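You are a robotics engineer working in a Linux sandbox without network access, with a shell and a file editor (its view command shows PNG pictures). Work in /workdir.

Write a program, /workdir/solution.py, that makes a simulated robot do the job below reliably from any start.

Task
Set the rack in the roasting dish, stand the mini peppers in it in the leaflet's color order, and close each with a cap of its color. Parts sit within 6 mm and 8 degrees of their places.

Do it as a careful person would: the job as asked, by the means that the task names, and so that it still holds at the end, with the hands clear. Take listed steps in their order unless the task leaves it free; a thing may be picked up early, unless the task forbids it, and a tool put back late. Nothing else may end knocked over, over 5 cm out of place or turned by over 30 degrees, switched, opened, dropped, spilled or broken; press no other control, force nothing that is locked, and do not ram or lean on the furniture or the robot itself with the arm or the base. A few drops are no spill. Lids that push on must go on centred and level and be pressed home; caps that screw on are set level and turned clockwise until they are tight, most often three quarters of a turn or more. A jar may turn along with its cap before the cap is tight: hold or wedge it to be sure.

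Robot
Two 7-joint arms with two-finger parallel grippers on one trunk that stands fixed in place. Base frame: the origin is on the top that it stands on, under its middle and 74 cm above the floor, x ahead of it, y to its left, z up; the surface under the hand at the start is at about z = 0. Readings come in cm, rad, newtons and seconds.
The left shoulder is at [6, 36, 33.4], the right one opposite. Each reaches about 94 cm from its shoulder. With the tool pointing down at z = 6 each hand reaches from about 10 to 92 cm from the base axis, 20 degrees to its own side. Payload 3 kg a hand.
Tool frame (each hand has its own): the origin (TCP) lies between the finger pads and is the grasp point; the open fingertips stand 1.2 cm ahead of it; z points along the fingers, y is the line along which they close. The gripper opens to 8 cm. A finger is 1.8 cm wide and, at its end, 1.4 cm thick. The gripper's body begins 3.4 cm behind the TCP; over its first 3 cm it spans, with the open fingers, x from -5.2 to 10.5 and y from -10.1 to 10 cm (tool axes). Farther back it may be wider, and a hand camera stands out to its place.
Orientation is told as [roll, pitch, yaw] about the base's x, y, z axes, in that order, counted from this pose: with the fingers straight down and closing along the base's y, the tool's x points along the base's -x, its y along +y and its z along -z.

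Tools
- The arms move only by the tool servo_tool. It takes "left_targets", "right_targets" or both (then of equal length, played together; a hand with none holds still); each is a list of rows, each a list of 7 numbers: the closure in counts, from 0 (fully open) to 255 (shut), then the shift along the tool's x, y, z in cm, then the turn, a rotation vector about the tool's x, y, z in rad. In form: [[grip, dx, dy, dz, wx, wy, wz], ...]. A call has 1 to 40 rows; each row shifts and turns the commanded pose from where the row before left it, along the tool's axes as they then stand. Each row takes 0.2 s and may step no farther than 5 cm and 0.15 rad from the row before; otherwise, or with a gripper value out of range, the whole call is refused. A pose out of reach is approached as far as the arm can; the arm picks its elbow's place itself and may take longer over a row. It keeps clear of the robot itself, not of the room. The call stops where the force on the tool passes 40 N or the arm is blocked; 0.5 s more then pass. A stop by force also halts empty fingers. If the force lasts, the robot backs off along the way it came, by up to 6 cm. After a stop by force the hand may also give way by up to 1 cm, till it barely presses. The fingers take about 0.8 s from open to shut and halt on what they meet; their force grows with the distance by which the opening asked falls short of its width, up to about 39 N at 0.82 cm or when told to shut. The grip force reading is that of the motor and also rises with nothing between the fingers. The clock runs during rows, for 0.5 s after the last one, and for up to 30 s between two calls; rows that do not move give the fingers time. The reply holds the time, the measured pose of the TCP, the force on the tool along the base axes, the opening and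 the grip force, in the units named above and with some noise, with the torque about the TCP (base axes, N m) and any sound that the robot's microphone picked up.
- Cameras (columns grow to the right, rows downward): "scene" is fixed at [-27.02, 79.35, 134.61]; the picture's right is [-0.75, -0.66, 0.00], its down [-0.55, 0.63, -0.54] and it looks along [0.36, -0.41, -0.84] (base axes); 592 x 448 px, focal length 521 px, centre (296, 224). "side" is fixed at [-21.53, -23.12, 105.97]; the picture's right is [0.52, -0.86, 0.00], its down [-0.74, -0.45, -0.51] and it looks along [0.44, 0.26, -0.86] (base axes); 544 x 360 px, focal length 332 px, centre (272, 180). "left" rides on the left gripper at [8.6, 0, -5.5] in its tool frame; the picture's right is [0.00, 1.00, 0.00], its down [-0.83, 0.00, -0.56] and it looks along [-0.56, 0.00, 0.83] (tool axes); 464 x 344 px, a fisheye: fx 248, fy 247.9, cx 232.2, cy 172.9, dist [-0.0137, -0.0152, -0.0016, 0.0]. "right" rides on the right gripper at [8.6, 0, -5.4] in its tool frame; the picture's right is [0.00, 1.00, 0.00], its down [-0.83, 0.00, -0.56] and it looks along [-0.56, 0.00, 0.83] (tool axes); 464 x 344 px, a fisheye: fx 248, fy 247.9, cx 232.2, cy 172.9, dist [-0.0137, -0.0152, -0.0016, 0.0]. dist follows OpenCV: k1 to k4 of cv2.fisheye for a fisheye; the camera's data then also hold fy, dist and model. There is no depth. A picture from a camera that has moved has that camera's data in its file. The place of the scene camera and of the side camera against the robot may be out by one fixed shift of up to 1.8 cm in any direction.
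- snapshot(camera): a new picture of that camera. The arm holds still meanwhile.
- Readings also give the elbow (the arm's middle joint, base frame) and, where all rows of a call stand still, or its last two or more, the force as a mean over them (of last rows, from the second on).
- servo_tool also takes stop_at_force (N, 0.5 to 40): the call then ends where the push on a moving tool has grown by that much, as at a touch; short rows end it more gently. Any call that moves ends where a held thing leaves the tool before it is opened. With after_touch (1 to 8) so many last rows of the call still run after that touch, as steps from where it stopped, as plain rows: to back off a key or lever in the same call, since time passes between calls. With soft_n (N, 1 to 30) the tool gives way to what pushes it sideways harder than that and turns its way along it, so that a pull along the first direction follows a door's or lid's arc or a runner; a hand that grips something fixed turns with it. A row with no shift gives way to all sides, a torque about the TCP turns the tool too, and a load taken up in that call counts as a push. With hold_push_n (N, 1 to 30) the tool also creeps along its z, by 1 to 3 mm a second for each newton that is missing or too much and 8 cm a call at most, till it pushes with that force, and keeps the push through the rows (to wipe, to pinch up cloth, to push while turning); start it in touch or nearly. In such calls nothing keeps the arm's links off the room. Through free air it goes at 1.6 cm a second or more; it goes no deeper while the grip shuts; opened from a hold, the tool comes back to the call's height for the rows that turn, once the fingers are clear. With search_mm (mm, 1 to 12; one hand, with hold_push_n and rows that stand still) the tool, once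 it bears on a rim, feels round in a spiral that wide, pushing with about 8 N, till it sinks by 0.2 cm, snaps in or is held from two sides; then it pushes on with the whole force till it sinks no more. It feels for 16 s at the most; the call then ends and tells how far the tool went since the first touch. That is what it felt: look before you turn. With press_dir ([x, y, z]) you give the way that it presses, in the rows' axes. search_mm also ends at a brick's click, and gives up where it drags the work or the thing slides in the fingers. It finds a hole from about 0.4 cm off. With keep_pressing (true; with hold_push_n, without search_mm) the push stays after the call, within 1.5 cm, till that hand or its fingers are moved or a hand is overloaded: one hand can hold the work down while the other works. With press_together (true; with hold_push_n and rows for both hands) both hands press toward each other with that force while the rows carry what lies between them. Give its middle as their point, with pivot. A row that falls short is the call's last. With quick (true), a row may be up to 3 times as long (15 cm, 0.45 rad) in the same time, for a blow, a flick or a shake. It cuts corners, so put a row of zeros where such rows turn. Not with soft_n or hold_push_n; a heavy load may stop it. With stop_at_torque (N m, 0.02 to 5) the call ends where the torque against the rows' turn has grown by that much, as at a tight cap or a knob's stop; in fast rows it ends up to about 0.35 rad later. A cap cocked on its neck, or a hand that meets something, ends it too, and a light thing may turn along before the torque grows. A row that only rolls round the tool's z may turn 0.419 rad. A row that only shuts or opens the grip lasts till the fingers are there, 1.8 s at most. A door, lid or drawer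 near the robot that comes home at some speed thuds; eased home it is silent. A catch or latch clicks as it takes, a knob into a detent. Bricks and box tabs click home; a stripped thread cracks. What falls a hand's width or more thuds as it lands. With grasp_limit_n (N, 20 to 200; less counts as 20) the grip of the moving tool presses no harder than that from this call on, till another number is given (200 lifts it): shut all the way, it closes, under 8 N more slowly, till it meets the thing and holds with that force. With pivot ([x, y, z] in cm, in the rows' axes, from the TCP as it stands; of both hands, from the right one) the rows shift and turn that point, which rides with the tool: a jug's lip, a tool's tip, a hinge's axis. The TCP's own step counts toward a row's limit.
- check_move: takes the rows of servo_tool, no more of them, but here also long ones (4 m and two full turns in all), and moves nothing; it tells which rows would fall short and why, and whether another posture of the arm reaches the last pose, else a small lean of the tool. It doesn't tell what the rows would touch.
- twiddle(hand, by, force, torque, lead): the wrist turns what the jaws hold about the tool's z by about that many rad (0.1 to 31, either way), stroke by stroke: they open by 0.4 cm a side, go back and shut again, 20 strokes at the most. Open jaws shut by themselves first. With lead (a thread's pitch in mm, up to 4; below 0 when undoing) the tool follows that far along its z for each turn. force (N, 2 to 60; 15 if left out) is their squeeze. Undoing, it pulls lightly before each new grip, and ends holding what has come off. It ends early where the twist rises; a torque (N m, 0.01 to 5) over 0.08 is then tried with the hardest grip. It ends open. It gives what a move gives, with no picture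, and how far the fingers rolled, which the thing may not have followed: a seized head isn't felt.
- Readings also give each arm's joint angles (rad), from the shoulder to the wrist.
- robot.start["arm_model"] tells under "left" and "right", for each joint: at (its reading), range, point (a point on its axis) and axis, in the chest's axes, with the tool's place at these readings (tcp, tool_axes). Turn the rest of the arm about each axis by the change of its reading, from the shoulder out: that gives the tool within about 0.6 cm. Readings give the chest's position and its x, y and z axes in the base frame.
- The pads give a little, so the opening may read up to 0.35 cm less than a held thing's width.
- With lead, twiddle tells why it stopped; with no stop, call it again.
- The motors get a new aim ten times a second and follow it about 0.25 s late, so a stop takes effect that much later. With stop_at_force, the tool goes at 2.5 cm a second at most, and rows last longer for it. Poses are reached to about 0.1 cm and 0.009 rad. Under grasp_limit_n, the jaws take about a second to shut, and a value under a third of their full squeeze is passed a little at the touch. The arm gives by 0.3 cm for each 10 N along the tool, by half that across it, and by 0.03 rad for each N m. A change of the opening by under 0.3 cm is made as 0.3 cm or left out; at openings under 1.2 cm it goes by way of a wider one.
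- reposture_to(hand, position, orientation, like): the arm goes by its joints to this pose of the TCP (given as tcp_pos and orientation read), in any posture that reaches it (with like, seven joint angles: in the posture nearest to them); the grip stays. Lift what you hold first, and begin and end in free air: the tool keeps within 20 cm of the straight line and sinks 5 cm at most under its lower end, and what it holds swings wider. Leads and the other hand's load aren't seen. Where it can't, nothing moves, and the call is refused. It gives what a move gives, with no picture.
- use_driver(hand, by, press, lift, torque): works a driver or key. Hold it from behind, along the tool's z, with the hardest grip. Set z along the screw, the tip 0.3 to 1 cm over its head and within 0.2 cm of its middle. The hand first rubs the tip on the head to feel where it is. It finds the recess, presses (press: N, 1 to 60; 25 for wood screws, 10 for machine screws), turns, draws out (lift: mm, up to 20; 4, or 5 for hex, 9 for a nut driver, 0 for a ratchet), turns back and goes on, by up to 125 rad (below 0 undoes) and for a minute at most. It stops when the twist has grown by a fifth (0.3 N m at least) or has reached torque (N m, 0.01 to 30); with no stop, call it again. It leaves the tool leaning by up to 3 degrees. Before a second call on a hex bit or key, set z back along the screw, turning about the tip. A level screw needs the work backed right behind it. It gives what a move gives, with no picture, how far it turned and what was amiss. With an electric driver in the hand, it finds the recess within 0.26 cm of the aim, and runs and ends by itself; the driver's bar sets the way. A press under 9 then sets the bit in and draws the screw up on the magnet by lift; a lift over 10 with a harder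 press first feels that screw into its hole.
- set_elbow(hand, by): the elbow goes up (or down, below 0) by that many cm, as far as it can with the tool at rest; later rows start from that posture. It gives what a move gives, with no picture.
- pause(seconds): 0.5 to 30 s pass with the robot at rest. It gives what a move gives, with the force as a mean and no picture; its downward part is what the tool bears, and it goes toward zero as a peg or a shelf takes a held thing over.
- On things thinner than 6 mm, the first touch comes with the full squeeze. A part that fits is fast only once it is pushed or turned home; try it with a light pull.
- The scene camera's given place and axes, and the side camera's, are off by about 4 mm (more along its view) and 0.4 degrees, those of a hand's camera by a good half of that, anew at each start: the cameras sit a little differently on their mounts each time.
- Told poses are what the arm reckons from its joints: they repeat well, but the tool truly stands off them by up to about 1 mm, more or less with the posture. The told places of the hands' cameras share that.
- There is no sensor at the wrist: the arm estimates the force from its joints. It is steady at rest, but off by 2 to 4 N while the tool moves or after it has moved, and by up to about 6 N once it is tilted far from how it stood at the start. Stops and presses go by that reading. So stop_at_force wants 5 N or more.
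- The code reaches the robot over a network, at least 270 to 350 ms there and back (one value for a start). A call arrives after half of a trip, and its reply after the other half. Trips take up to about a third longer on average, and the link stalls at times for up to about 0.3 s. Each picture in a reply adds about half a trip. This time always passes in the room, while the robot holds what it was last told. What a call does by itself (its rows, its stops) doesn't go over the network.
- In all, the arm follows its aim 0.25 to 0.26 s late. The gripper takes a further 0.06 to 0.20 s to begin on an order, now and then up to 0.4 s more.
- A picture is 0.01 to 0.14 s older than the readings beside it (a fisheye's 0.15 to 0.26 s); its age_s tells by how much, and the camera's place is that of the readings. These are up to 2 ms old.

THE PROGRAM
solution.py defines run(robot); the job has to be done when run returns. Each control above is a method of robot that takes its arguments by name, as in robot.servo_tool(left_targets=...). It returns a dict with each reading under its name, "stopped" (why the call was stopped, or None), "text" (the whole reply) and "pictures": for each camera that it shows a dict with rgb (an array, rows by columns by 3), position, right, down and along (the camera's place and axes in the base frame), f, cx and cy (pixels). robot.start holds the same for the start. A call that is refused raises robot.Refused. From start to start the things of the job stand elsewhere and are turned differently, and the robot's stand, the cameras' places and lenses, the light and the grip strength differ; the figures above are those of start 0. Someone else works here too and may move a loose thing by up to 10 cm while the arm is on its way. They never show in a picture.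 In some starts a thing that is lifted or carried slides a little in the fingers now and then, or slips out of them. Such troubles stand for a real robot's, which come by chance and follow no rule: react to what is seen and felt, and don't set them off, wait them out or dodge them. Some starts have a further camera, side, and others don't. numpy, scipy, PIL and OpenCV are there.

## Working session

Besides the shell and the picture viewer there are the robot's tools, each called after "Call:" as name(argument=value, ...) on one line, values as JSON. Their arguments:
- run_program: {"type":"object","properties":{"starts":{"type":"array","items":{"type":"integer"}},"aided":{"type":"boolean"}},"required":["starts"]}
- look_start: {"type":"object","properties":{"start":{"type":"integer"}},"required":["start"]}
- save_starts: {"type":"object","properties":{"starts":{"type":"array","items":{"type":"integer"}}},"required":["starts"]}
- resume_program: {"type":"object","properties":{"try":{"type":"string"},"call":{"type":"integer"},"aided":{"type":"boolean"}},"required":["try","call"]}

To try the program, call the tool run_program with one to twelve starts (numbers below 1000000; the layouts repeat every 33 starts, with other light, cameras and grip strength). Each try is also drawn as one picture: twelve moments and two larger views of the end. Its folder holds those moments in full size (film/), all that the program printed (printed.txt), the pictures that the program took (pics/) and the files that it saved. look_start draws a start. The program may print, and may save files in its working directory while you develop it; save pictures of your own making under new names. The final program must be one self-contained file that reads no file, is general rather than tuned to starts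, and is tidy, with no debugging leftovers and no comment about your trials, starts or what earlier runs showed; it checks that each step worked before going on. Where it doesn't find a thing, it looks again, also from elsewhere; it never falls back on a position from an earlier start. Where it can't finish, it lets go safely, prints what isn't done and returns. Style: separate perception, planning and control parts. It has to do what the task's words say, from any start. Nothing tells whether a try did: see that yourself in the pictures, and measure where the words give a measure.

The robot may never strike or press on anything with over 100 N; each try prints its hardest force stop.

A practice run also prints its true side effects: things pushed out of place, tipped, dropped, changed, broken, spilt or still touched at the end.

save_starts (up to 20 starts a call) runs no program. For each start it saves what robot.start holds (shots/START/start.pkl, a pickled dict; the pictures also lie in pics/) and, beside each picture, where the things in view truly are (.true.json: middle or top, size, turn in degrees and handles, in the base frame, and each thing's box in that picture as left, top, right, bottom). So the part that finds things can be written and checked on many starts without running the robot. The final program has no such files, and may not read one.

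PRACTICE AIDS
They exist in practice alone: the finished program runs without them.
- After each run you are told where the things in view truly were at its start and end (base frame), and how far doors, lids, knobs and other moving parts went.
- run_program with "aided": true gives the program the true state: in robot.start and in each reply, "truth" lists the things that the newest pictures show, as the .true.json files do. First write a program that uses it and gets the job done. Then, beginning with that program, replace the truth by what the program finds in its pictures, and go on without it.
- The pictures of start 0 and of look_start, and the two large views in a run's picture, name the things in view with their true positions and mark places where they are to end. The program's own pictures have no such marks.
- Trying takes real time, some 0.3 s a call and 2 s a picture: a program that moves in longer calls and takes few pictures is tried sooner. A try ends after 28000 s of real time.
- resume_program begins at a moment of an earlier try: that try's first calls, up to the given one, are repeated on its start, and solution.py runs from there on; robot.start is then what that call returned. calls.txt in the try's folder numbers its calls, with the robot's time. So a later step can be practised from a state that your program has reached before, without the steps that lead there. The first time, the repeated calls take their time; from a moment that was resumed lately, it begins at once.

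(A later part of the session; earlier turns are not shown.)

```bash
cd /workdir && cat src/80_job.py
```

```text
# ----------------------------------------------------------------------------------------------
# The job
# ----------------------------------------------------------------------------------------------

OVERVIEWS = ((36, -28), (38, 18), (38, 62))
SEARCH_SPOTS = ((22, -8), (24, -40), (52, -38), (50, -10), (20, 20), (24, 60), (54, 56), (46, 76), (40, 36))
TOUCH, STRIDE = 8.0, 1.3
PATIENCE, VAIN_SEARCH = 36, 5       # steps without progress, and as how many more a vain search counts
SQUEEZE = {RACK: 40, PEPPER: 20, CAP: 20}


@dataclass
class Load:
    """A part in a hand, with its pose in the tool's frame."""
    pick: Stop
    part: Part
    in_tool: np.ndarray
    width: float

    @property
    def hand(self):
        return self.pick.hand


class Job:
    """Looks, plans and moves in turn, always going on from what the pictures last showed."""

    def __init__(self, robot):
        self.control, self.world = Control(robot), World()
        self.arms = self.control.arms
        self.mounts = {hand: np.eye(4) for hand in HANDS}
        self.casts = {hand: [] for hand in HANDS}       # the colour cast of each picture so far
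        self.shunned = {hand: [] for hand in HANDS}     # postures from which something failed
        self.rests, self.recent, self.load = {}, [], None
        self.last_spot = None                           # of the part in work
        self.unfound = {PEPPER: 0, CAP: 0}              # how many the last search has missed
        self.idle = 0                                   # steps since the last progress
        self.approved = False                           # by a last look at the filled dish
        self.rng = np.random.default_rng(0)

    # Moving about ------------------------------------------------------------------------------

    def holds(self, hand):
        return self.load is not None and self.load.hand == hand

    def holds_rack(self):
        return self.load is not None and self.load.part.shape is RACK

    def carried(self):
        return replace(self.load.part, pose=self.control.tool(self.load.hand) @ self.load.in_tool)

    def space(self, hand):
        solids = world_solids(self.world)
        if self.load and not self.holds(hand):
            solids += part_solids(self.carried())
        return Space(self.arms, hand, self.control.postures(), solids)

    def spheres(self, hand):
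        spheres = hand_balls(self.control.gap(hand))
        if self.holds(hand):
            return np.vstack([spheres, placed(self.load.in_tool, part_balls(self.load.part.shape))])
        return spheres

    def planner(self):
        return Planner(self.arms, self.control.postures(), self.rests, self.shunned)

    def go(self, hand, goal):
        """Take the arm to a posture along a free path. A load is carried low, and the rack level."""
        barred = []
        level = 0.35 if self.holds(hand) and self.holds_rack() else None
        headrooms = (6.0, 14.0, np.inf) if self.holds(hand) else (np.inf,)
        for _ in range(5):
            space = self.space(hand)
            if travel(space.q, goal) < 0.05:
                return
            path = space.route(goal, self.spheres(hand), self.rng, barred, level, headrooms)
            if path is None:
                break
            for q in path:
                if not self.stride_to(hand, q):
                    barred.append((self.control.postures()[hand], q))
                    break
            if space.arm.akin(self.control.postures()[hand], goal):
                return
        self.shunned[hand].append(goal)
        raise NoWay(f"the {hand} arm found no free way")

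    def stride_to(self, hand, goal):
        """Go straight to a posture, in strides too short for the robot to pick a way of its own."""
        start = self.control.postures()[hand]
        for q in np.linspace(start, goal, 2 + int(np.abs(goal - start).max() / STRIDE))[1:]:
            before = self.control.postures()[hand]
            if not self.control.repose(hand, q):
                return False
            self.check_move(hand, before)
            if not self.arms[hand].akin(self.control.postures()[hand], q):
                return False
        return True

    def make_room_for(self, hand):
        other = other_hand(hand)
        if other in self.rests and not self.holds(other):
            self.go(other, self.rests[other])

    def slide(self, hand, goal):
        before = self.control.postures()[hand]
        self.control.slide(hand, goal)
        self.check_move(hand, before)

    def lift(self, stop):
        self.slide(stop.hand, raised(self.control.tool(stop.hand), stop.rise))

    def check_move(self, hand, before):
        """After a bump, go back to where the move began and keep away from there."""
        bumped, arm = self.control.bumped(), self.arms[hand]
        if bumped:
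            arm.bumps.append(arm.link_balls(self.control.postures()[hand])[0])
            self.control.repose(hand, before)
        self.check_load()
        if bumped:
            raise NoWay(f"the {hand} arm met something")

    def check_load(self):
        if self.load is None:
            return
        if not self.control.lost_hold() and self.control.gap(self.load.hand) > 0.5 * self.load.width:
            return
        hand, part = self.load.hand, self.carried()
        self.load, self.recent, self.last_spot = None, [], part.centre[:2]
        self.control.open(hand)
        if part.shape is RACK:
            self.world.rack = flat_pose(*part.centre[:2], yaw_of(part.pose))
            self.world.doubts |= {"dish", "rack"}
        raise StepFailed(f"the {part} slipped out of the fingers")

    # Looking -----------------------------------------------------------------------------------

    def picture(self, hand):
        """A picture from where the hand is; it also shows how the hand holds its load."""
        control, load = self.control, self.load
        screens = screen_solids(self.arms, hand, control.postures())
        if self.world.leaflet is not None:
            screens += leaflet_solids(self.world.leaflet)
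        view = View(control.picture(hand), hand, control.tool(hand), control.gap(hand), self.mounts[hand],
                    screens, self.casts[hand])
        self.casts[hand].append(view.cast)
        if self.holds(hand):
            seen = find_in_hand(self.world, view, self.carried())
            load.part = seen
            if seen.score > 0.5:
                load.in_tool = np.linalg.inv(view.tool) @ seen.pose
        if load:
            mark_carried(view, self.carried())
        return view

    def take_in(self, view, dish_confirmed=True):
        update_parts(self.world, view, self.recent, dish_confirmed)
        self.recent = self.recent[-3:] + [view]

    def look(self, hand):
        self.study(self.picture(hand))

    def study(self, view):
        """Update the world by a new picture, and clear up any doubt that it raises."""
        dish_confirmed = update_furnishings(self.world, view)
        if not self.world.doubts:
            self.take_in(view, dish_confirmed)
        self.clear_up()

    def clear_up(self):
        """Find the dish and the rack anew, from above, if they may have been moved."""
        world = self.world
        if world.doubts and self.holds_rack():
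            self.go(self.load.hand, self.load.pick.hover)
        for name in sorted(world.doubts):
            find_again = find_dish_again if name == "dish" else find_rack_again
            for heading, distance in ((0.0, 34), (0.7, 34), (-0.7, 42), (0.0, 34)):
                hand = self.aim(getattr(world, name)[:3, 3], distance, slant=0.2, heading=heading)
                view = hand and self.picture(hand)
                if view and find_again(world, view):
                    self.take_in(view)
                    break
                self.recent = []
            world.doubts.remove(name)

    def lookers(self, point):
        """The hands that could look at a point, the handiest first."""
        if self.load:
            return [other_hand(self.load.hand) if self.holds_rack() else self.load.hand]
        return sorted(HANDS, key=lambda hand: abs(np.linalg.norm(self.arms[hand].shoulder[:2] - point[:2]) - 30))

    def aim(self, target, distance, hands=None, **options):
        """Bring a hand's camera to bear on a point. Gives that hand, or None."""
        target = np.array(target, float)
        for hand in hands or self.lookers(target):
            self.make_room_for(hand)
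            for q in self.space(hand).lookouts(target, distance, self.spheres(hand), **options):
                with suppress(NoWay):
                    self.go(hand, q)
                    return hand
        return None

    def look_at(self, target, distance, **options):
        hand = self.aim(target, distance, **options)
        if hand:
            self.look(hand)

    # Getting to know the table -----------------------------------------------------------------

    def survey(self):
        views = self.find_furnishings()
        self.rests = {hand: self.space(hand).rest(self.world.corner) for hand in HANDS}
        self.read_leaflet()
        for hand in self.lookers(self.world.rack[:3, 3])[::-1]:
            views += self.calibrate(hand)
        for view in views:
            remount([view], self.mounts[view.hand])
            view.screens += leaflet_solids(self.world.leaflet)
            self.take_in(view)
        for _, board in self.world.boards:
            for heading in (-0.7, 0.7):
                self.look_at(board[:3, 3], 32, slant=0.35, heading=heading)

    def find_furnishings(self):
        world, views = self.world, []
        for count, spot in enumerate(OVERVIEWS + SEARCH_SPOTS, 1):
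            hand = self.aim((*spot, 0), 42, ["left" if spot[1] > 0 else "right"], slant=0.2, heading=0.0)
            views += [self.picture(hand)] if hand else []
            if count >= len(OVERVIEWS):
                find_furnishings(world, views)
                found = all(T is not None for T in (world.rack, world.dish, world.leaflet))
                if found and (len(world.boards) == len(BOARD_HALVES) or count > 6):
                    return views
        raise StepFailed("the dish, the rack or the leaflet is not to be seen")

    def calibrate(self, hand):
        """Find how the hand's camera sits, from pictures of the dish with the hand turned."""
        for _ in range(3):
            views = [self.picture(hand) for heading in (-1.4, 0.0, 1.4)
                     if self.aim(self.world.dish[:3, 3], 30, [hand], slant=0.1, heading=heading)]
            if len(views) < 2:
                break
            find_dish_again(self.world, views[1])
            mount, dish = calibrate(views, self.world.dish)
            if min(support(DISH_EDGES, [view], dish) for view in views) > GOOD_SUPPORT:
                self.mounts[hand], self.world.dish = mount, dish
                return views
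        return []

    def read_leaflet(self):
        for across, distance in ((-12, 24), (-12, 18), (0, 32), (10, 24)):
            hand = self.aim(apply(self.world.leaflet, [on_sheet(across, 7.0)])[0], distance, HANDS[::-1],
                            slant=0.6, heading=yaw_of(self.world.leaflet))
            self.world.order = hand and read_order(self.picture(hand), self.world.leaflet)
            if self.world.order:
                return
        raise StepFailed("the leaflet's colour order can't be read")

    def search(self, shape):
        """Look round the table, first where the last part was, until every open hole has its part."""
        heading, slant = self.rng.uniform((-0.8, -0.2), (0.8, 0.3))
        spots = sorted((self.world.dish[:2, 3], *OVERVIEWS, *SEARCH_SPOTS),
                       key=lambda spot: np.linalg.norm(spot - self.last_spot))
        for spot in (self.last_spot, *spots):
            self.look_at((*spot, 0), 34, slant=slant, heading=heading)
            if self.recent and self.world.missing(shape):
                add_parts(self.world, self.recent[-1], self.recent[:-1], THIN_PATCH)
            for part in list(self.world.parts):
                if not part.proven and np.linalg.norm(part.centre[:2] - spot) < 25.0 and self.world.missing(shape):
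                    self.make_sure_of(part)
            if not self.world.missing(shape):
                return
        self.idle += VAIN_SEARCH

    def is_fresh(self, part):
        return part in self.world.parts and any(view in part.views for view in self.recent[-3:])

    def look_closely_at(self, part):
        self.look_at(part.centre, 22, slant=0.45, away_from=part.views[-1].eye if part.views else None)

    def make_sure_of(self, part):
        """Look at a part from close by and from another side, unless it has just been seen well."""
        if part in self.world.parts and not (self.is_fresh(part) and len(part.views) > 1 and part.score > GOOD_MATCH):
            self.look_closely_at(part)

    # Carrying ----------------------------------------------------------------------------------

    def is_above(self, stop):
        return self.arms[stop.hand].akin(self.control.postures()[stop.hand], stop.hover, HOVER_PLAY)

    def hover_over(self, stop):
        self.make_room_for(stop.hand)
        self.go(stop.hand, stop.hover)
        if not self.load:
            self.control.open(stop.hand, stop.gap)
        self.look(stop.hand)

    def line_up(self, move, goals):
        """Go over the part and look, until the hand is above the grip that is planned for what it saw."""
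        transfer, part = move.transfer, move.transfer.part
        for attempt in range(4):
            self.hover_over(transfer.pick)
            if part.shape is RACK:
                part = self.world.rack_part()
            elif attempt == 0:
                self.make_sure_of(part)
            if part.shape is not RACK and not self.is_fresh(part):
                raise StepFailed(f"the {part} is not where it was")
            pick = transfer.pick
            transfer = self.planner().transfer(self.world, part, goals(part), [pick.hand], move.rough)
            if transfer is None:
                self.shunned[pick.hand].append(pick.hover)
                raise StepFailed(f"the {part} can't be taken as it lies")
            if self.is_above(transfer.pick):
                return transfer
        raise StepFailed(f"no steady way to take the {part} was found")

    def take(self, transfer):
        pick, part, control = transfer.pick, transfer.part, self.control
        hand = pick.hand
        control.open(hand, pick.gap)
        self.slide(hand, raised(pick.tool, min(pick.rise, HOVER - 3)))
        if control.lower(hand, pick.tool, TOUCH) > 0.35:
            self.back_off(transfer, f"a finger touched something on its way to the {part}")
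        gap = control.close(hand, SQUEEZE[part.shape])
        misfit, (least, most) = gap - transfer.grips.width, transfer.grips.misfit
        if not least < misfit < most:
            self.back_off(transfer, f"the fingers closed to {gap:.1f} cm on the {part}")
        in_tool = pick.skew @ np.linalg.inv(control.tool(hand)) @ part.pose
        sunk = -misfit * in_tool[1, 2] * (part.shape is PEPPER)     # of one pad, into the pepper's mouth
        in_tool[1, 3] += sunk / 2 - apply(in_tool, [part.shape.middle * UP])[0, 1]
        self.load, self.recent = Load(pick, part, in_tool, gap + 2 * abs(sunk)), []
        self.world = self.world.without(part)
        self.lift(pick)

    def back_off(self, transfer, reason):
        pick = transfer.pick
        self.control.open(pick.hand, pick.gap)
        self.lift(pick)
        self.shunned[pick.hand].append(pick.hover)
        self.recent = []
        if transfer.part.shape is RACK:
            self.world.doubts.add("rack")
        self.look(pick.hand)
        raise StepFailed(reason)

    def plan_place(self, goals):
        load = self.load
        return self.planner().place(self.world, load.hand, load.part, np.linalg.inv(load.in_tool), load.width, goals)

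    def put(self, goals):
        """Carry the load over one of its goals(part), look, set it down and let go."""
        hand, control, looked = self.load.hand, self.control, False
        for _ in range(8):
            place = self.plan_place(goals(self.load.part))
            if place is None:
                break
            if not (looked and self.is_above(place)):
                with suppress(NoWay):
                    self.hover_over(place)
                    if self.holds_rack():
                        self.look_at(self.world.dish[:3, 3], 34, slant=0.8)
                    looked = True
                continue
            end = raised(place.tool, 0.3 if on_a_pepper(self.load.part.shape, place.part_pose) else -0.05)
            self.slide(hand, raised(end, HOVER - 2))
            short = control.lower(hand, end, TOUCH)
            self.check_load()
            if short < 0.4:
                return self.release(place)
            self.slide(hand, raised(place.tool, HOVER))
            self.shunned[hand].append(place.hover)
            if self.holds_rack():
                self.world.doubts.add("dish")
            looked = False
        raise StepFailed(f"the {self.load.part} could not be set down there")

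    def release(self, stop):
        """Let go, draw up and see that the part has stayed behind."""
        load, part = self.load, replace(self.carried(), views=[], score=GOOD_MATCH, proven=True)
        self.control.open(load.hand, stop.gap)
        self.world.clear_snags(replace(part, pose=load.pick.part_pose).centre)
        self.load, self.recent, self.last_spot = None, [], part.centre[:2]
        if part.shape is RACK:
            level = DISH_FLOOR * within(self.world.dish, (2.0, 2.0), part.centre)
            self.world.rack = flat_pose(*part.pose[:2, 3], yaw_of(part.pose), level)
        else:
            pepper = self.world.pepper_under(part)
            part.pose = atop(pepper) if pepper else part.pose
            self.world.parts.append(part)
        self.lift(stop)
        view = self.picture(load.hand)
        if clings(self.world, view, replace(part, pose=view.tool @ load.in_tool)):
            if self.control.close(load.hand, SQUEEZE[part.shape]) > 0.5 * load.width:
                self.load, self.world = load, self.world.without(part)
                raise StepFailed(f"the {part} clung to a finger")
            self.control.open(load.hand, stop.gap)
        self.study(view)

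    def put_aside(self):
        """Set the load down on a free spot, or else back where it came from."""
        part = self.carried()
        for upright in () if part.shape is RACK else (True, False):
            for goals in set_down_poses(self.world, part, self.arms, part.centre, upright):
                if self.plan_place(goals):
                    return self.put(lambda _: goals)
        hand, pick = self.load.hand, self.load.pick
        self.make_room_for(hand)
        self.go(hand, pick.hover)
        self.control.lower(hand, pick.tool, TOUCH)
        return self.release(pick)

    # The steps ---------------------------------------------------------------------------------

    def carry_out(self, move):
        def goals(part):
            poses = move.goals(self.world, part)
            if poses is None:
                raise StepFailed(f"the {part} need not go there after all")
            return poses

        self.last_spot = move.transfer.part.centre[:2]
        self.take(self.line_up(move, goals))
        if self.holds_rack():
            self.look(self.load.hand)
        self.put(goals)

    def step(self):
        self.clear_up()
        shape = self.world.next_shape()
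        if self.load:
            return self.put_aside()
        if not self.world.undone():
            return self.inspect()
        if shape is not RACK:
            if self.world.missing(shape) > self.unfound[shape] or not self.world.loose(shape):
                self.search(shape)
            self.unfound[shape] = self.world.missing(shape)
        move = self.planner().next_move(self.world)
        if move is None:
            for part in self.world.loose(shape):
                self.look_closely_at(part)
                self.world.snags.append(part.centre)
            raise StepFailed(f"no {shape.name} can be brought to its place")
        return self.carry_out(move)

    def inspect(self):
        """Check the filled dish from low down, where a cocked cap shows best, and from above."""
        views = []
        for slant, heading in ((1.0, -0.6), (1.0, 0.6), (0.3, 0.0)):
            hand = self.aim(self.world.dish[:3, 3] + 5 * UP, 25, slant=slant, heading=heading)
            views += [self.picture(hand)] if hand else []
        if views:
            self.study(views[-1])
            check_caps(self.world, views)
        self.approved = not self.world.undone()

    def work(self):
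        self.survey()
        fewest, told = len(self.world.undone()), None
        while not self.approved and self.idle < PATIENCE:
            try:
                self.step()
            except StepFailed as reason:
                if str(reason) != told:
                    told = str(reason)
                    print(f"Trying again: {told}.")
            left = len(self.world.undone())
            fewest, self.idle = (left, 0) if left < fewest else (fewest, self.idle + 1)

    def stand_back(self):
        """Put down what is still held, and draw both arms clear."""
        for _ in range(3):
            with suppress(StepFailed):
                if self.load:
                    self.put_aside()
                for hand in self.rests:
                    self.go(hand, self.rests[hand])
                return


def run(robot):
    job = Job(robot)
    try:
        job.work()
    except StepFailed as reason:
        print(f"Giving up: {reason}.")
    job.stand_back()
    undone = job.world.undone()
    print(f"Not in place: {', '.join(undone)}." if undone else "The job is done.")
```

```bash
cd /workdir && cat dev/mont.py dev/rp.py dev/build.py; cat src/00_head.py
```

```text
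import cv2,sys,numpy as np
def mont(files,cols,out,scale=1.0,labels=None):
    ims=[]
    for k,f in enumerate(files):
        im=cv2.imread(f) if isinstance(f,str) else f
        if im is None: continue
        im=cv2.resize(im,None,fx=scale,fy=scale,interpolation=cv2.INTER_CUBIC if scale>1 else cv2.INTER_AREA)
        if labels: cv2.putText(im,str(labels[k]),(4,18),0,0.6,(0,255,255),2)
        ims.append(im)
    h=max(i.shape[0] for i in ims); w=max(i.shape[1] for i in ims)
    rows=(len(ims)+cols-1)//cols
    M=np.zeros((rows*h,cols*w,3),np.uint8)
    for k,i in enumerate(ims):
        M[k//cols*h:k//cols*h+i.shape[0],k%cols*w:k%cols*w+i.shape[1]]=i
    cv2.imwrite(out,M)
if __name__=='__main__':
    mont(sys.argv[4:],int(sys.argv[2]),sys.argv[1],float(sys.argv[3]),[f.split('/')[-1][:12] for f in sys.argv[4:]])
"""helpers to replay planning on a logged world"""
import sys,time;sys.path.insert(0,'/workdir/dev')
from ov import *
np.set_printoptions(precision=2,suppress=True,linewidth=200)
def setup(run,i=None):
    D=getlog(run);i=len(D['log'])-1 if i is None else i
    W=mkworld(worldat(D,i));st=D['log'][i][2]['state']
    for p in W.parts: p.proven=p.score>0.8
    arms={h:S.Arm(D['start'],h) for h in S.HANDS};q={h:np.array(st[h+'_joint angles']) for h in S.HANDS}
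    q0={h:np.array(D['start'][h+'_joint angles']) for h in S.HANDS}
    rests={h:S.Space(arms,h,q0,S.world_solids(W)).rest(W.corner) for h in S.HANDS}
    return W,S.Planner(arms,q,rests,{h:[] for h in S.HANDS})
def near(W,x,y): return min(W.parts,key=lambda p:np.linalg.norm(p.centre[:2]-(x,y)))
def picks(W,P,p):
    print(p,p.centre,p.pose[:3,2])
    for h in S.HANDS:
        for g in S.GRIPS[p.shape]:
            ps=[x for x in P.picks(W,h,p,g) if x];b=S.cheapest(ps)
            print('  ',h,g.width,len(ps),b and (round(b.cost,1),b.tool[:3,2],b.tool[:3,1],b.gap))
import sys,glob
s=''.join(open(f).read() for f in sorted(glob.glob('/workdir/src/*.py'))).rstrip('\n')+'\n'
open('/workdir/dev/sol.py','w').write(s)
if len(sys.argv)>1:
    for f in sys.argv[1:]:
        if f!='final': s+='\n\n'+open(f'/workdir/dev/{f}.py').read()
    open('/workdir/solution.py','w').write(s)
"""Dish of stuffed peppers: rack into the dish, peppers into the rack, caps onto the peppers.

The file has four parts: perception (hand-camera pictures to poses), planning (postures, grasps
and collision-free paths), control (moves and grips that are checked) and the job itself.
Lengths are in cm and angles in rad, in the base frame unless a comment says otherwise.
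"""
from contextlib import suppress
from dataclasses import dataclass, field, replace
from functools import lru_cache, partial
from itertools import filterfalse
from operator import itemgetter

import cv2
import numpy as np
from scipy.linalg import block_diag
from scipy.ndimage import gaussian_filter1d, map_coordinates
from scipy.sparse.csgraph import dijkstra
from scipy.spatial.transform import Rotation

HANDS = ("left", "right")
UP = np.array([0.0, 0.0, 1.0])
TOOL_DOWN = np.diag([-1.0, 1.0, -1.0])


class StepFailed(Exception):
    """A step did not work out; the job looks again and goes on from what it sees."""


class NoWay(StepFailed):
    """An arm can't get to a posture."""


def other_hand(hand):
    return HANDS[1 - HANDS.index(hand)]


# ----------------------------------------------------------------------------------------------
# Geometry
# ----------------------------------------------------------------------------------------------

def unit(v):
    return v / (np.linalg.norm(v, axis=-1, keepdims=True) + 1e-12)


def dot(a, b):
    return np.sum(a * b, axis=-1)


def turn(axis, angle):
    """Rotation matrices about one unit axis, for any array of angles."""
    x, y, z = axis
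    cross = np.array([[0.0, -z, y], [z, 0.0, -x], [-y, x, 0.0]])
    angle = np.asarray(angle, float)[..., None, None]
    return np.eye(3) + np.sin(angle) * cross + (1 - np.cos(angle)) * (cross @ cross)


def pose(position=(0, 0, 0), rotation=np.eye(3)):
    """Homogeneous transforms from positions and rotation matrices (broadcast together)."""
    position, rotation = np.asarray(position, float), np.asarray(rotation, float)
    out = np.zeros(np.broadcast_shapes(position.shape[:-1], rotation.shape[:-2]) + (4, 4))
    out[..., :3, :3], out[..., :3, 3], out[..., 3, 3] = rotation, position, 1.0
    return out


def flat_pose(x, y, yaw, z=0.0):
    return pose(np.stack(np.broadcast_arrays(x, y, z), -1), turn(UP, yaw))


def axis_pose(position, axis):
    """A pose with its z along the axis and, unless that is upright, its y level."""
    axis = unit(np.asarray(axis, float))
    heading = turn(UP, np.arctan2(axis[1], axis[0]))
    return pose(position, heading @ turn((0, 1, 0), np.arccos(np.clip(axis[2], -1, 1))))


def nudged(T, change):
    """The pose shifted by change[:3] and turned about its own origin by change[3:]."""
    change = np.asarray(change, float)
    return pose(T[:3, 3] + change[..., :3], Rotation.from_rotvec(change[..., 3:]).as_matrix() @ T[:3, :3])


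def raised(T, height):
    out = np.array(T)
    out[..., 2, 3] += height
    return out


def apply(T, points):
    return np.asarray(points, float) @ np.swapaxes(T[..., :3, :3], -1, -2) + T[..., None, :3, 3]


def to_local(T, points):
    return (np.asarray(points, float) - T[:3, 3]) @ T[:3, :3]


def within(T, half, points):
    return np.all(np.abs(to_local(T, points)[..., :2]) < half, -1)


def yaw_of(T):
    return np.arctan2(T[1, 0], T[0, 0])


def tilt_of(T):
    return np.arccos(np.clip(T[2, 2], -1, 1))


def angle_about(axis, start, end):
    """The turn about the axis that takes one direction closest to another."""
    return np.arctan2(dot(np.cross(start, end), axis), dot(start, end) - dot(start, axis) * dot(end, axis))


def grid(*axes):
    return np.stack(np.meshgrid(*axes, indexing="ij"), -1).reshape(-1, len(axes)).astype(float)


def circle(count):
    angles = np.arange(count) * 2 * np.pi / count
    return np.stack([np.cos(angles), np.sin(angles), np.zeros(count)], -1)
```

```bash
cd /workdir && cat src/30_parts.py
```

```text
# ----------------------------------------------------------------------------------------------
# Perception: peppers and caps
# ----------------------------------------------------------------------------------------------

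AT_REST = springs((3.0, 3.0, 0.25), (0.12, 0.12, 0.6))
IN_A_HOLE = springs((3.0, 3.0, 0.02), (0.005, 0.005, 0.6))
ON_A_PEPPER = springs((0.5, 0.5, 0.3), (0.15, 0.15, 0.6))
NO_MATCH, FAIR_MATCH, GOOD_MATCH = 0.3, 0.68, 0.8
SIGHT_RANGE, CLOSE_RANGE, VIEWS_KEPT = 55.0, 38.0, 3
FULL_PATCH, THIN_PATCH = 1.1, 0.65      # half widths; an upturned cap may show no more than a crescent
CROSS = cv2.getStructuringElement(cv2.MORPH_CROSS, (3, 3))


@lru_cache
def mesh(profile, lobes=0.0):
    ring = circle(40) * (1 + lobes * np.cos(np.arange(40) * 4 * 2 * np.pi / 40))[:, None]
    return np.vstack([ring * radius + (0, 0, height) for height, radius in profile])


def body_points(part):
    extra = [mesh(PLUG), mesh(STEM)] if part.shape is CAP else []
    return apply(part.pose, np.vstack([mesh(part.shape.profile, LOBES)] + extra))


def pieces(world, part, eye):
    """What is seen of a part, as convex pieces from back to front: (points, colour label)."""
    label, eye = LABELS[part.colour], to_local(part.pose, eye)
    skin = apply(part.pose, mesh(part.shape.profile, LOBES))
    if part.shape is CAP:
        plug, calyx, stem = (apply(part.pose, mesh(profile)) for profile in (PLUG, CALYX, STEM))
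        if eye[2] < PLUG[1][0]:
            return [(stem, UNSURE), (skin, label), (plug, DULL)]
        return [(skin, label), (calyx, GREEN if label == GREEN else DULL), (stem, UNSURE)]
    if world.over_the_rack(part.centre):
        skin[:, 2] = np.maximum(skin[:, 2], world.rack[2, 3] + RACK_TOP)
    if unit(eye - (0, 0, PEPPER_HEIGHT))[2] < 0.25:
        return [(skin, label)]
    return [(skin, label), (apply(part.pose, mesh(MOUTH, LOBES)), HOLLOW)]


def contour(view, points, count):
    """Evenly spaced points on the outline of a convex piece, and the ways out of it."""
    pixels = view.project(points)
    hull = cv2.convexHull(pixels.astype(np.float32), returnPoints=False)[:, 0]
    hull = np.r_[hull, hull[0]]
    run = np.r_[0, np.cumsum(np.linalg.norm(np.diff(pixels[hull], axis=0), axis=1))]
    spots = np.stack([np.interp((np.arange(count) + 0.5) * run[-1] / count, run, column)
                      for column in points[hull].T], -1)
    along = np.diff(points[hull], axis=0)[np.searchsorted(run, (np.arange(count) + 0.5) * run[-1] / count) - 1]
    normals = unit(np.cross(along, spots - view.eye))
    return spots, normals * np.sign(dot(normals, spots - points.mean(0)))[:, None]


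class Backdrop:
    """One picture as the setting of one part: the other parts behind it, and all that hides it."""

    def __init__(self, world, view, part, others):
        self.world, self.view = world, view
        self.behind, self.hidden = np.full(view.blind.shape, DULL, np.uint8), view.blind | view.carried
        sight, distance = unit(part.centre - view.eye), np.linalg.norm(part.centre - view.eye)
        for other in sorted(others, key=lambda other: -np.linalg.norm(other.centre - view.eye)):
            offset = other.centre - view.eye
            if dot(unit(offset), sight) < np.cos(min(12 / np.linalg.norm(offset), 1.0)):
                continue
            for points, label in pieces(world, other, view.eye):
                if np.linalg.norm(offset) < distance:
                    view.fill(self.hidden, points, 1)
                else:
                    view.fill(self.behind, points, label)
        if world.dish is not None and within(world.dish, np.add(DISH_HALF, 5.0), part.centre):
            self.hide_behind_dish(part)

    def hide_behind_dish(self, part):
        dish, corner = self.world.dish, np.array([*DISH_HALF, DISH_RIM])
        spot, eye = to_local(dish, part.centre), to_local(dish, self.view.eye)
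        if np.any((np.abs(spot) > corner) & (eye * np.sign(spot) < corner)):
            nearby = np.clip(spot + grid((-5, 5), (-5, 5), (-9, 9)), corner * (-1, -1, 0), corner)
            self.view.fill(self.hidden, apply(dish, nearby), 1)

    def visible_share(self, part):
        offset = part.centre - self.view.eye
        if np.linalg.norm(offset) > SIGHT_RANGE or self.view.screened(part.centre):
            return 0.0
        return 1 - lookup(self.hidden, self.view.project(body_points(part)), outside=1).mean()

    def labels(self, drawn):
        image = self.behind.copy()
        for points, label in drawn:
            self.view.fill(image, points, label)
        return image

    def edges(self, part, reach):
        drawn = pieces(self.world, part, self.view.eye)
        image = self.labels(drawn)
        outlines = [contour(self.view, points, int(8 * np.ptp(points, axis=0).max()))
                    for points, label in drawn if label != UNSURE]
        points, normals = (np.vstack(column) for column in zip(*outlines))
        pixels = self.view.project(points)
        across = 2.0 * unit(self.view.project(points + 0.1 * normals) - pixels)
        inside, outside = lookup(image, pixels - across), lookup(image, pixels + across)
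        keep = (inside != outside) & (np.maximum(inside, outside) != UNSURE)
        keep &= lookup(self.hidden, pixels - across, 1) + lookup(self.hidden, pixels + across, 1) == 0
        if keep.sum() < 6:
            return None
        points, normals, inside, outside = points[keep], normals[keep], inside[keep], outside[keep]
        on_top = to_local(part.pose, points)[:, 2] > PEPPER_HEIGHT - 0.1
        on_rim = on_top & (drawn[-1][1] == HOLLOW) & (inside != HOLLOW)

        def contrast(spots):
            fall = np.zeros((UNSURE,) + spots.shape[:2])
            for label in {*inside, *outside} - {DULL, HOLLOW}:
                fall[label] = falls(self.view.maps["colours"][label], spots) / 3
            signal = fall[inside, np.arange(len(spots))] - fall[outside, np.arange(len(spots))]
            darkening = falls(self.view.maps["bright"], spots) / 2
            signal[on_rim] = np.maximum(signal, darkening)[on_rim]
            if reach < 0.7:
                signal[inside == HOLLOW] = -darkening[inside == HOLLOW]
            return signal

        return find_edges(self.view, points, normals, reach, contrast)

    def match(self, part):
        """The overlap of the part's skin with its colour in the picture, from 0 to 1."""
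        label, drawn = LABELS[part.colour], pieces(self.world, part, self.view.eye)
        own, near, rim = (np.zeros_like(self.hidden) for _ in range(3))
        for points, _ in drawn:
            self.view.fill(own, points, 1)
            self.view.fill(near, points + 0.4 * (points - points.mean(0)), 1)
        if drawn[-1][1] == HOLLOW:
            self.view.fill(rim, apply(part.pose, mesh(PEPPER.profile[-1:], LOBES)), 1)
        image = self.labels(drawn)
        crisp = cv2.morphologyEx(image, cv2.MORPH_GRADIENT, CROSS) == 0
        spots = np.nonzero(near & ~self.hidden & (own | (self.behind == DULL)) & (image != UNSURE) & crisp)
        skin, hollow, on_rim = image[spots] == label, image[spots] == HOLLOW, (rim[spots] > 0) & (image[spots] == label)
        colour, bright = self.view.maps["colours"][label][spots], self.view.maps["bright"][spots]
        seen, stray = ramp(colour, 0.15, 0.6), ramp(colour, 0.4, 0.9) * (1 - 0.5 * own[spots])
        doubt = ramp(seen[skin].sum() / (skin.sum() + 1), 0.05, 0.25)
        if hollow.sum() > 10 and on_rim.sum() > 10:
            shade = np.median(bright[hollow])
            seen[on_rim] = np.maximum(seen, 0.85 * ramp(bright - shade, 0.3, 0.6))[on_rim]
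            stray[hollow] *= ramp(bright[hollow] - np.median(bright[on_rim]), -0.45, -0.15)
            doubt *= 0.6 + 0.4 * ramp(np.median(bright[on_rim]) - shade, 0.0, 0.25)
        stem = self.view.maps["colours"][GREEN][(image == UNSURE) & (own > self.hidden)]
        if len(stem) > 20:
            doubt *= 0.6 + 0.4 * ramp(stem.mean(), 0.0, 0.08)
        return doubt * seen[skin].sum() / (skin.sum() + stray[~skin].sum() + 1)

    def tint(self, part):
        """Above 0 for an orange skin and below for a red one, told by its least glaring pixels."""
        skin = np.zeros_like(self.hidden)
        for points, label in pieces(self.world, part, self.view.eye):
            self.view.fill(skin, points, label == WARM)
        u, v = self.view.maps["chroma"][:, skin > self.hidden]
        if len(u) < 50:
            return 0.0
        pure = u + v >= np.percentile(u + v, 70)
        return np.clip(np.mean(v[pure] - 0.6 * (u[pure] - 0.6)) - 0.08, -0.1, 0.1) * min(len(u), 1500)


def rest_levels(world, part, spot):
    """The heights at which the part's lowest point may rest near that spot."""
    ring = spot + 1.5 * circle(8)
    levels = np.zeros(len(ring))
    for half, board in world.boards:
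        levels[within(board, half, ring)] = BOARD_TOP
    if world.dish is not None:
        levels[within(world.dish, DISH_HALF, ring)] = DISH_FLOOR
    levels = set(levels)
    if world.over_the_rack(spot):
        may_sink = world.over_a_hole(spot) if part.shape is CAP else abs(part.pose[2, 2]) > 0.5
        levels = (levels if may_sink else set()) | {world.rack[2, 3] + RACK_TOP}
    for other in world.parts:
        distance, rim = np.linalg.norm(other.centre[:2] - spot[:2]), other.pose[2, 3] + PEPPER_HEIGHT
        if part.shape is CAP and other.shape is PEPPER and tilt_of(other.pose) < 0.25 and distance < 3.6:
            levels |= {rim, rim - PLUG[1][0]} if distance < 2.6 else {rim}
    return np.array(sorted(levels))


def settled(world, part, T):
    """The pose, drawn toward a height and a tilt at which the part rests if it is near them."""
    def attraction(misses, width):
        miss = misses[np.argmin(np.abs(misses))]
        return miss / (1 + (miss / width) ** 4)

    lowest = min(body_points(replace(part, pose=T))[::2], key=itemgetter(2))
    drop = attraction(rest_levels(world, part, lowest) - lowest[2], 0.9)
    tip = attraction(np.array(part.shape.rests) - tilt_of(T), 0.15)
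    return nudged(T, np.r_[0, 0, drop, tip * unit(np.cross(UP, T[:3, 2]))])


def level_or_cocked(pepper, T, was_cocked):
    """The pose of a cap on a pepper, from a fit. Off its seat, its plug rides on the rim and tips it back."""
    seat = apply(atop(pepper), [CAP.middle * UP])[0]
    miss = apply(T, [CAP.middle * UP])[0] - seat
    astray = (miss - 2.0 * T[:3, 2]) * (1, 1, 0)
    middle = seat + miss * (1, 1, 0)
    if np.linalg.norm(astray) + 0.6 * miss[2] < (0.3 if was_cocked else 0.57):
        return pose(middle - CAP.middle * UP, turn(UP, yaw_of(T)))
    axis = unit(UP - 0.25 * unit(astray))
    return axis_pose(middle + 0.1 * UP - CAP.middle * axis, axis)


def fit_part(part, backdrops, reaches, anchor=None, stiffness=AT_REST, slack=1.0):
    """The part moved onto its edges in the pictures, and scored by the last of them."""
    def gather(T, reach):
        found = [backdrop.edges(replace(part, pose=T), reach) for backdrop in backdrops]
        return [edges for edges in found if edges is not None]

    def standing(T):
        return flat_pose(*T[:2, 3], yaw_of(T), DISH_FLOOR)

    def closing(T):
        return pose(atop(pepper)[:3, 3], turn(UP, yaw_of(T)))

    world = backdrops[0].world
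    pepper = None if anchor else world.pepper_under(part)
    if pepper:
        anchor, stiffness = closing, ON_A_PEPPER
    elif anchor is None and world.in_a_hole(part):
        anchor, stiffness = standing, IN_A_HOLE
    T = fit_pose(part.pose, gather, anchor or partial(settled, world, part), stiffness / slack, reaches)
    fitted = replace(part, pose=level_or_cocked(pepper, T, tilt_of(part.pose) > 0.2) if pepper else T,
                     views=[backdrop.view for backdrop in backdrops])
    fitted.score = backdrops[-1].match(fitted)
    return fitted


def corroborate(world, part, others, earlier):
    """Sharpen a part found in one picture by the earlier ones that agree. Also gives its merit."""
    chosen = [Backdrop(world, part.views[-1], part, others)]
    single = part.score
    for view in sorted(earlier, key=lambda view: np.linalg.norm(view.eye - part.centre)):
        backdrop = Backdrop(world, view, part, others)
        if (len(chosen) == VIEWS_KEPT or any(np.linalg.norm(view.eye - b.view.eye) < 3.0 for b in chosen)
                or backdrop.visible_share(part) < 0.6 or backdrop.match(part) < NO_MATCH):
            continue
        joint = fit_part(part, [backdrop] + chosen, (0.8, 0.5, 0.4, 0.3))
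        if joint.score > single - 0.05 and backdrop.match(joint) > FAIR_MATCH:
            part, chosen = joint, [backdrop] + chosen
            part.proven |= min(joint.score, backdrop.match(joint)) > GOOD_MATCH
    return part, sum(backdrop.match(part) - 0.5 for backdrop in chosen)


def guesses(world, view, pixel, colour):
    """Every way in which a pepper or a cap could rest with its middle at that pixel, and its odds."""
    ways = [(PEPPER, 0.0, 1, 0.0), (PEPPER, PEPPER.rests[1], 8, -0.01), (PEPPER, np.pi, 1, -0.06),
            (CAP, 0.0, 1, 0.0), (CAP, CAP.rests[2], 5, -0.06)]
    if world.over_the_rack(spot := view.meet(pixel, 4.5)):
        ways.append((PEPPER, PEPPER_LEAN, 6, 0.1) if world.over_a_hole(spot, 2.5) else (CAP, CAP_LEAN, 6, 0.1))
    for shape, tilt, count, odds in ways:
        for heading in circle(count):
            part = Part(shape, colour, axis_pose((0, 0, 0), np.sin(tilt) * heading + np.cos(tilt) * UP))
            above = part.centre[2] - body_points(part)[:, 2].min()
            levels = {level for z in (above, above + 5) for level in rest_levels(world, part, view.meet(pixel, z))}
            for level in levels:
                shift = view.meet(pixel, level + above) - part.centre
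                yield replace(part, pose=pose(shift) @ part.pose), odds


def identify(world, view, pixel, colour, others, earlier):
    """The part that best explains a patch of colour, or None."""
    tried = [(part, odds) for part, odds in guesses(world, view, pixel, colour)]
    backdrop = Backdrop(world, view, tried[0][0], others)
    if backdrop.visible_share(tried[0][0]) < 0.5:
        return None
    tried = [(fit_part(part, [backdrop], (1.2, 0.8, 0.5)), odds) for part, odds in tried]
    finalists = []
    for part, odds in sorted(tried, key=lambda entry: -entry[0].credit - entry[1])[:4]:
        part = fit_part(part, [backdrop], (0.5, 0.4, 0.3))
        if part.score > FAIR_MATCH - 0.1:
            part, merit = corroborate(world, part, others, earlier)
            finalists.append((part, merit + odds + part.credit - part.score))
    part = max(finalists, key=itemgetter(1), default=(None,))[0]
    if part is None or part.score < FAIR_MATCH:
        return None
    part.add_tint(backdrop.tint(part))
    return part


def mark(view, mask, world, parts):
    """Paint the parts, a little enlarged, into a mask of the picture."""
    for part in parts:
        for points, _ in pieces(world, part, view.eye) if view.faces(part.centre) else ():
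            view.fill(mask, points + 0.12 * (points - points.mean(0)), 1)
    return mask


def patches(world, view, least):
    """The middles and colours of the patches, at least so thick, that no known part explains; the biggest first."""
    taken, found = mark(view, view.blind | view.carried, world, world.parts), []
    for colour, strength in zip(("red", "yellow", "green"), view.maps["colours"]):
        mask = ((strength > 0.5) & (taken == 0)).astype(np.uint8)
        filled = np.zeros_like(mask)
        for outline in cv2.findContours(cv2.morphologyEx(mask, cv2.MORPH_CLOSE, np.ones((3, 3))),
                                        cv2.RETR_EXTERNAL, cv2.CHAIN_APPROX_SIMPLE)[0]:
            hull = cv2.convexHull(outline)
            span = np.linalg.norm(view.meet(outline[0, 0], 3.0) - view.eye) / view.focal[0]
            cv2.drawContours(filled, [hull if cv2.contourArea(hull) * span ** 2 < 36 else outline], -1, 1, cv2.FILLED)
        depth = cv2.GaussianBlur(cv2.distanceTransform(np.pad(filled, 1), cv2.DIST_L2, 5)[1:-1, 1:-1], (0, 0), 2)
        while depth.max() > 3:
            row, column = np.unravel_index(np.argmax(depth), depth.shape)
            radius, pixel = float(depth[row, column]), np.array([column, row], float)
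            spot = view.meet(pixel, 3.0)
            size = radius * np.linalg.norm(spot - view.eye) / view.focal[0]
            disc = cv2.circle(np.zeros_like(mask), (int(column), int(row)), int(1.6 * radius), 1, cv2.FILLED) > 0
            depth[disc] = 0
            if size > least and np.sum(disc & (mask > 0)) > 0.7 * radius ** 2 and spot[0] < world.corner[0] + 3:
                found.append((size, pixel, colour))
    return [entry[1:] for entry in sorted(found, key=lambda entry: -entry[0])]


def review(world, view, part, earlier):
    """Hold a known part against a new picture, and sharpen its pose. Gives whether it is still there."""
    others = world.without(part).parts
    backdrop = Backdrop(world, view, part, others)
    distance = np.linalg.norm(view.eye - part.centre)
    if (backdrop.visible_share(part) < 0.7 or world.is_capped(part)
            or (world.pepper_under(part) and distance > CLOSE_RANGE)):
        return True
    seen_closer = any(1.5 * np.linalg.norm(old.eye - part.centre) < distance for old in part.views[-1:])
    fresh = fit_part(part, [backdrop], (0.8, 0.5, 0.4, 0.3))
    if fresh.score < NO_MATCH:
        return False
    matches = fresh.score >= max(FAIR_MATCH, min(part.score, 0.85) - 0.12)
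    rival = None
    if (not matches or fresh.oddness > 0.5) and not (seen_closer or world.in_a_hole(part) or world.pepper_under(part)):
        rival = identify(world, view, view.project(fresh.centre), part.colour, others, [*earlier, *part.views])
    if rival and rival.credit > fresh.credit + 0.1 and rival.score > GOOD_MATCH:
        part.become(rival)
    elif matches:
        if not (seen_closer and len(part.views) > 1):
            part.become(corroborate(world, fresh, others, part.views)[0])
        part.add_tint(backdrop.tint(fresh))
    else:
        part.score += (0.2 if seen_closer or world.in_a_hole(part) else 0.5) * (fresh.score - part.score)
    return part.score > FAIR_MATCH - 0.08


def cap_on(world, view, pepper):
    """The cap that the picture shows in place of a pepper's open mouth, or None."""
    caps = [Part(CAP, colour, atop(pepper), tint=pepper.tint) for colour in COLOURS
            if colour == pepper.colour or LABELS[colour] != LABELS[pepper.colour] and colour != "orange"]
    backdrop = Backdrop(world, view, caps[0], world.parts)
    if np.linalg.norm(pepper.centre - view.eye) > CLOSE_RANGE or backdrop.visible_share(caps[0]) < 0.9:
        return None
    cap = fit_part(max(caps, key=backdrop.match), [backdrop], (0.8, 0.5, 0.4, 0.3))
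    return cap if cap.score > 0.9 else None


def check_caps(world, views):
    """Fit each cap that sits on a pepper anew, to all the pictures at once."""
    for cap in filter(world.pepper_under, world.parts):
        backdrops = [Backdrop(world, view, cap, world.without(cap).parts) for view in views]
        seen = fit_part(replace(cap, pose=atop(world.pepper_under(cap))), backdrops, (0.8, 0.5, 0.4, 0.3), slack=2.0)
        cap.pose, cap.views = seen.pose, seen.views


def update_parts(world, view, earlier, dish_confirmed=True):
    """Bring the known parts in line with a new picture: confirm, move, drop and add them."""
    for pepper in [part for part in world.parts if world.in_a_hole(part) and not world.is_capped(part)]:
        cap = cap_on(world, view, pepper)
        world.parts += [cap] if cap else []
    for part in sorted(world.parts, key=lambda part: np.linalg.norm(part.centre - view.eye)):
        if review(world, view, part, earlier):
            continue
        if world.in_dish(part) and not dish_confirmed:
            world.doubts.add("dish")
            return
        world.parts.remove(part)
        earlier = [*earlier, *part.views]
    add_parts(world, view, earlier, FULL_PATCH)


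def add_parts(world, view, earlier, least):
    for pixel, colour in patches(world, view, least):
        part = identify(world, view, pixel, colour, world.parts, earlier)
        rivals = [other for other in world.parts if part and overlap(part, other)]
        if part and all(part.score > rival.score and not world.is_capped(rival) for rival in rivals):
            world.parts = [other for other in world.parts if other not in rivals] + [part]


def overlap(part, other):
    return np.linalg.norm(part.centre - other.centre) < (3.8 if part.shape is other.shape is PEPPER else 2.3)
```

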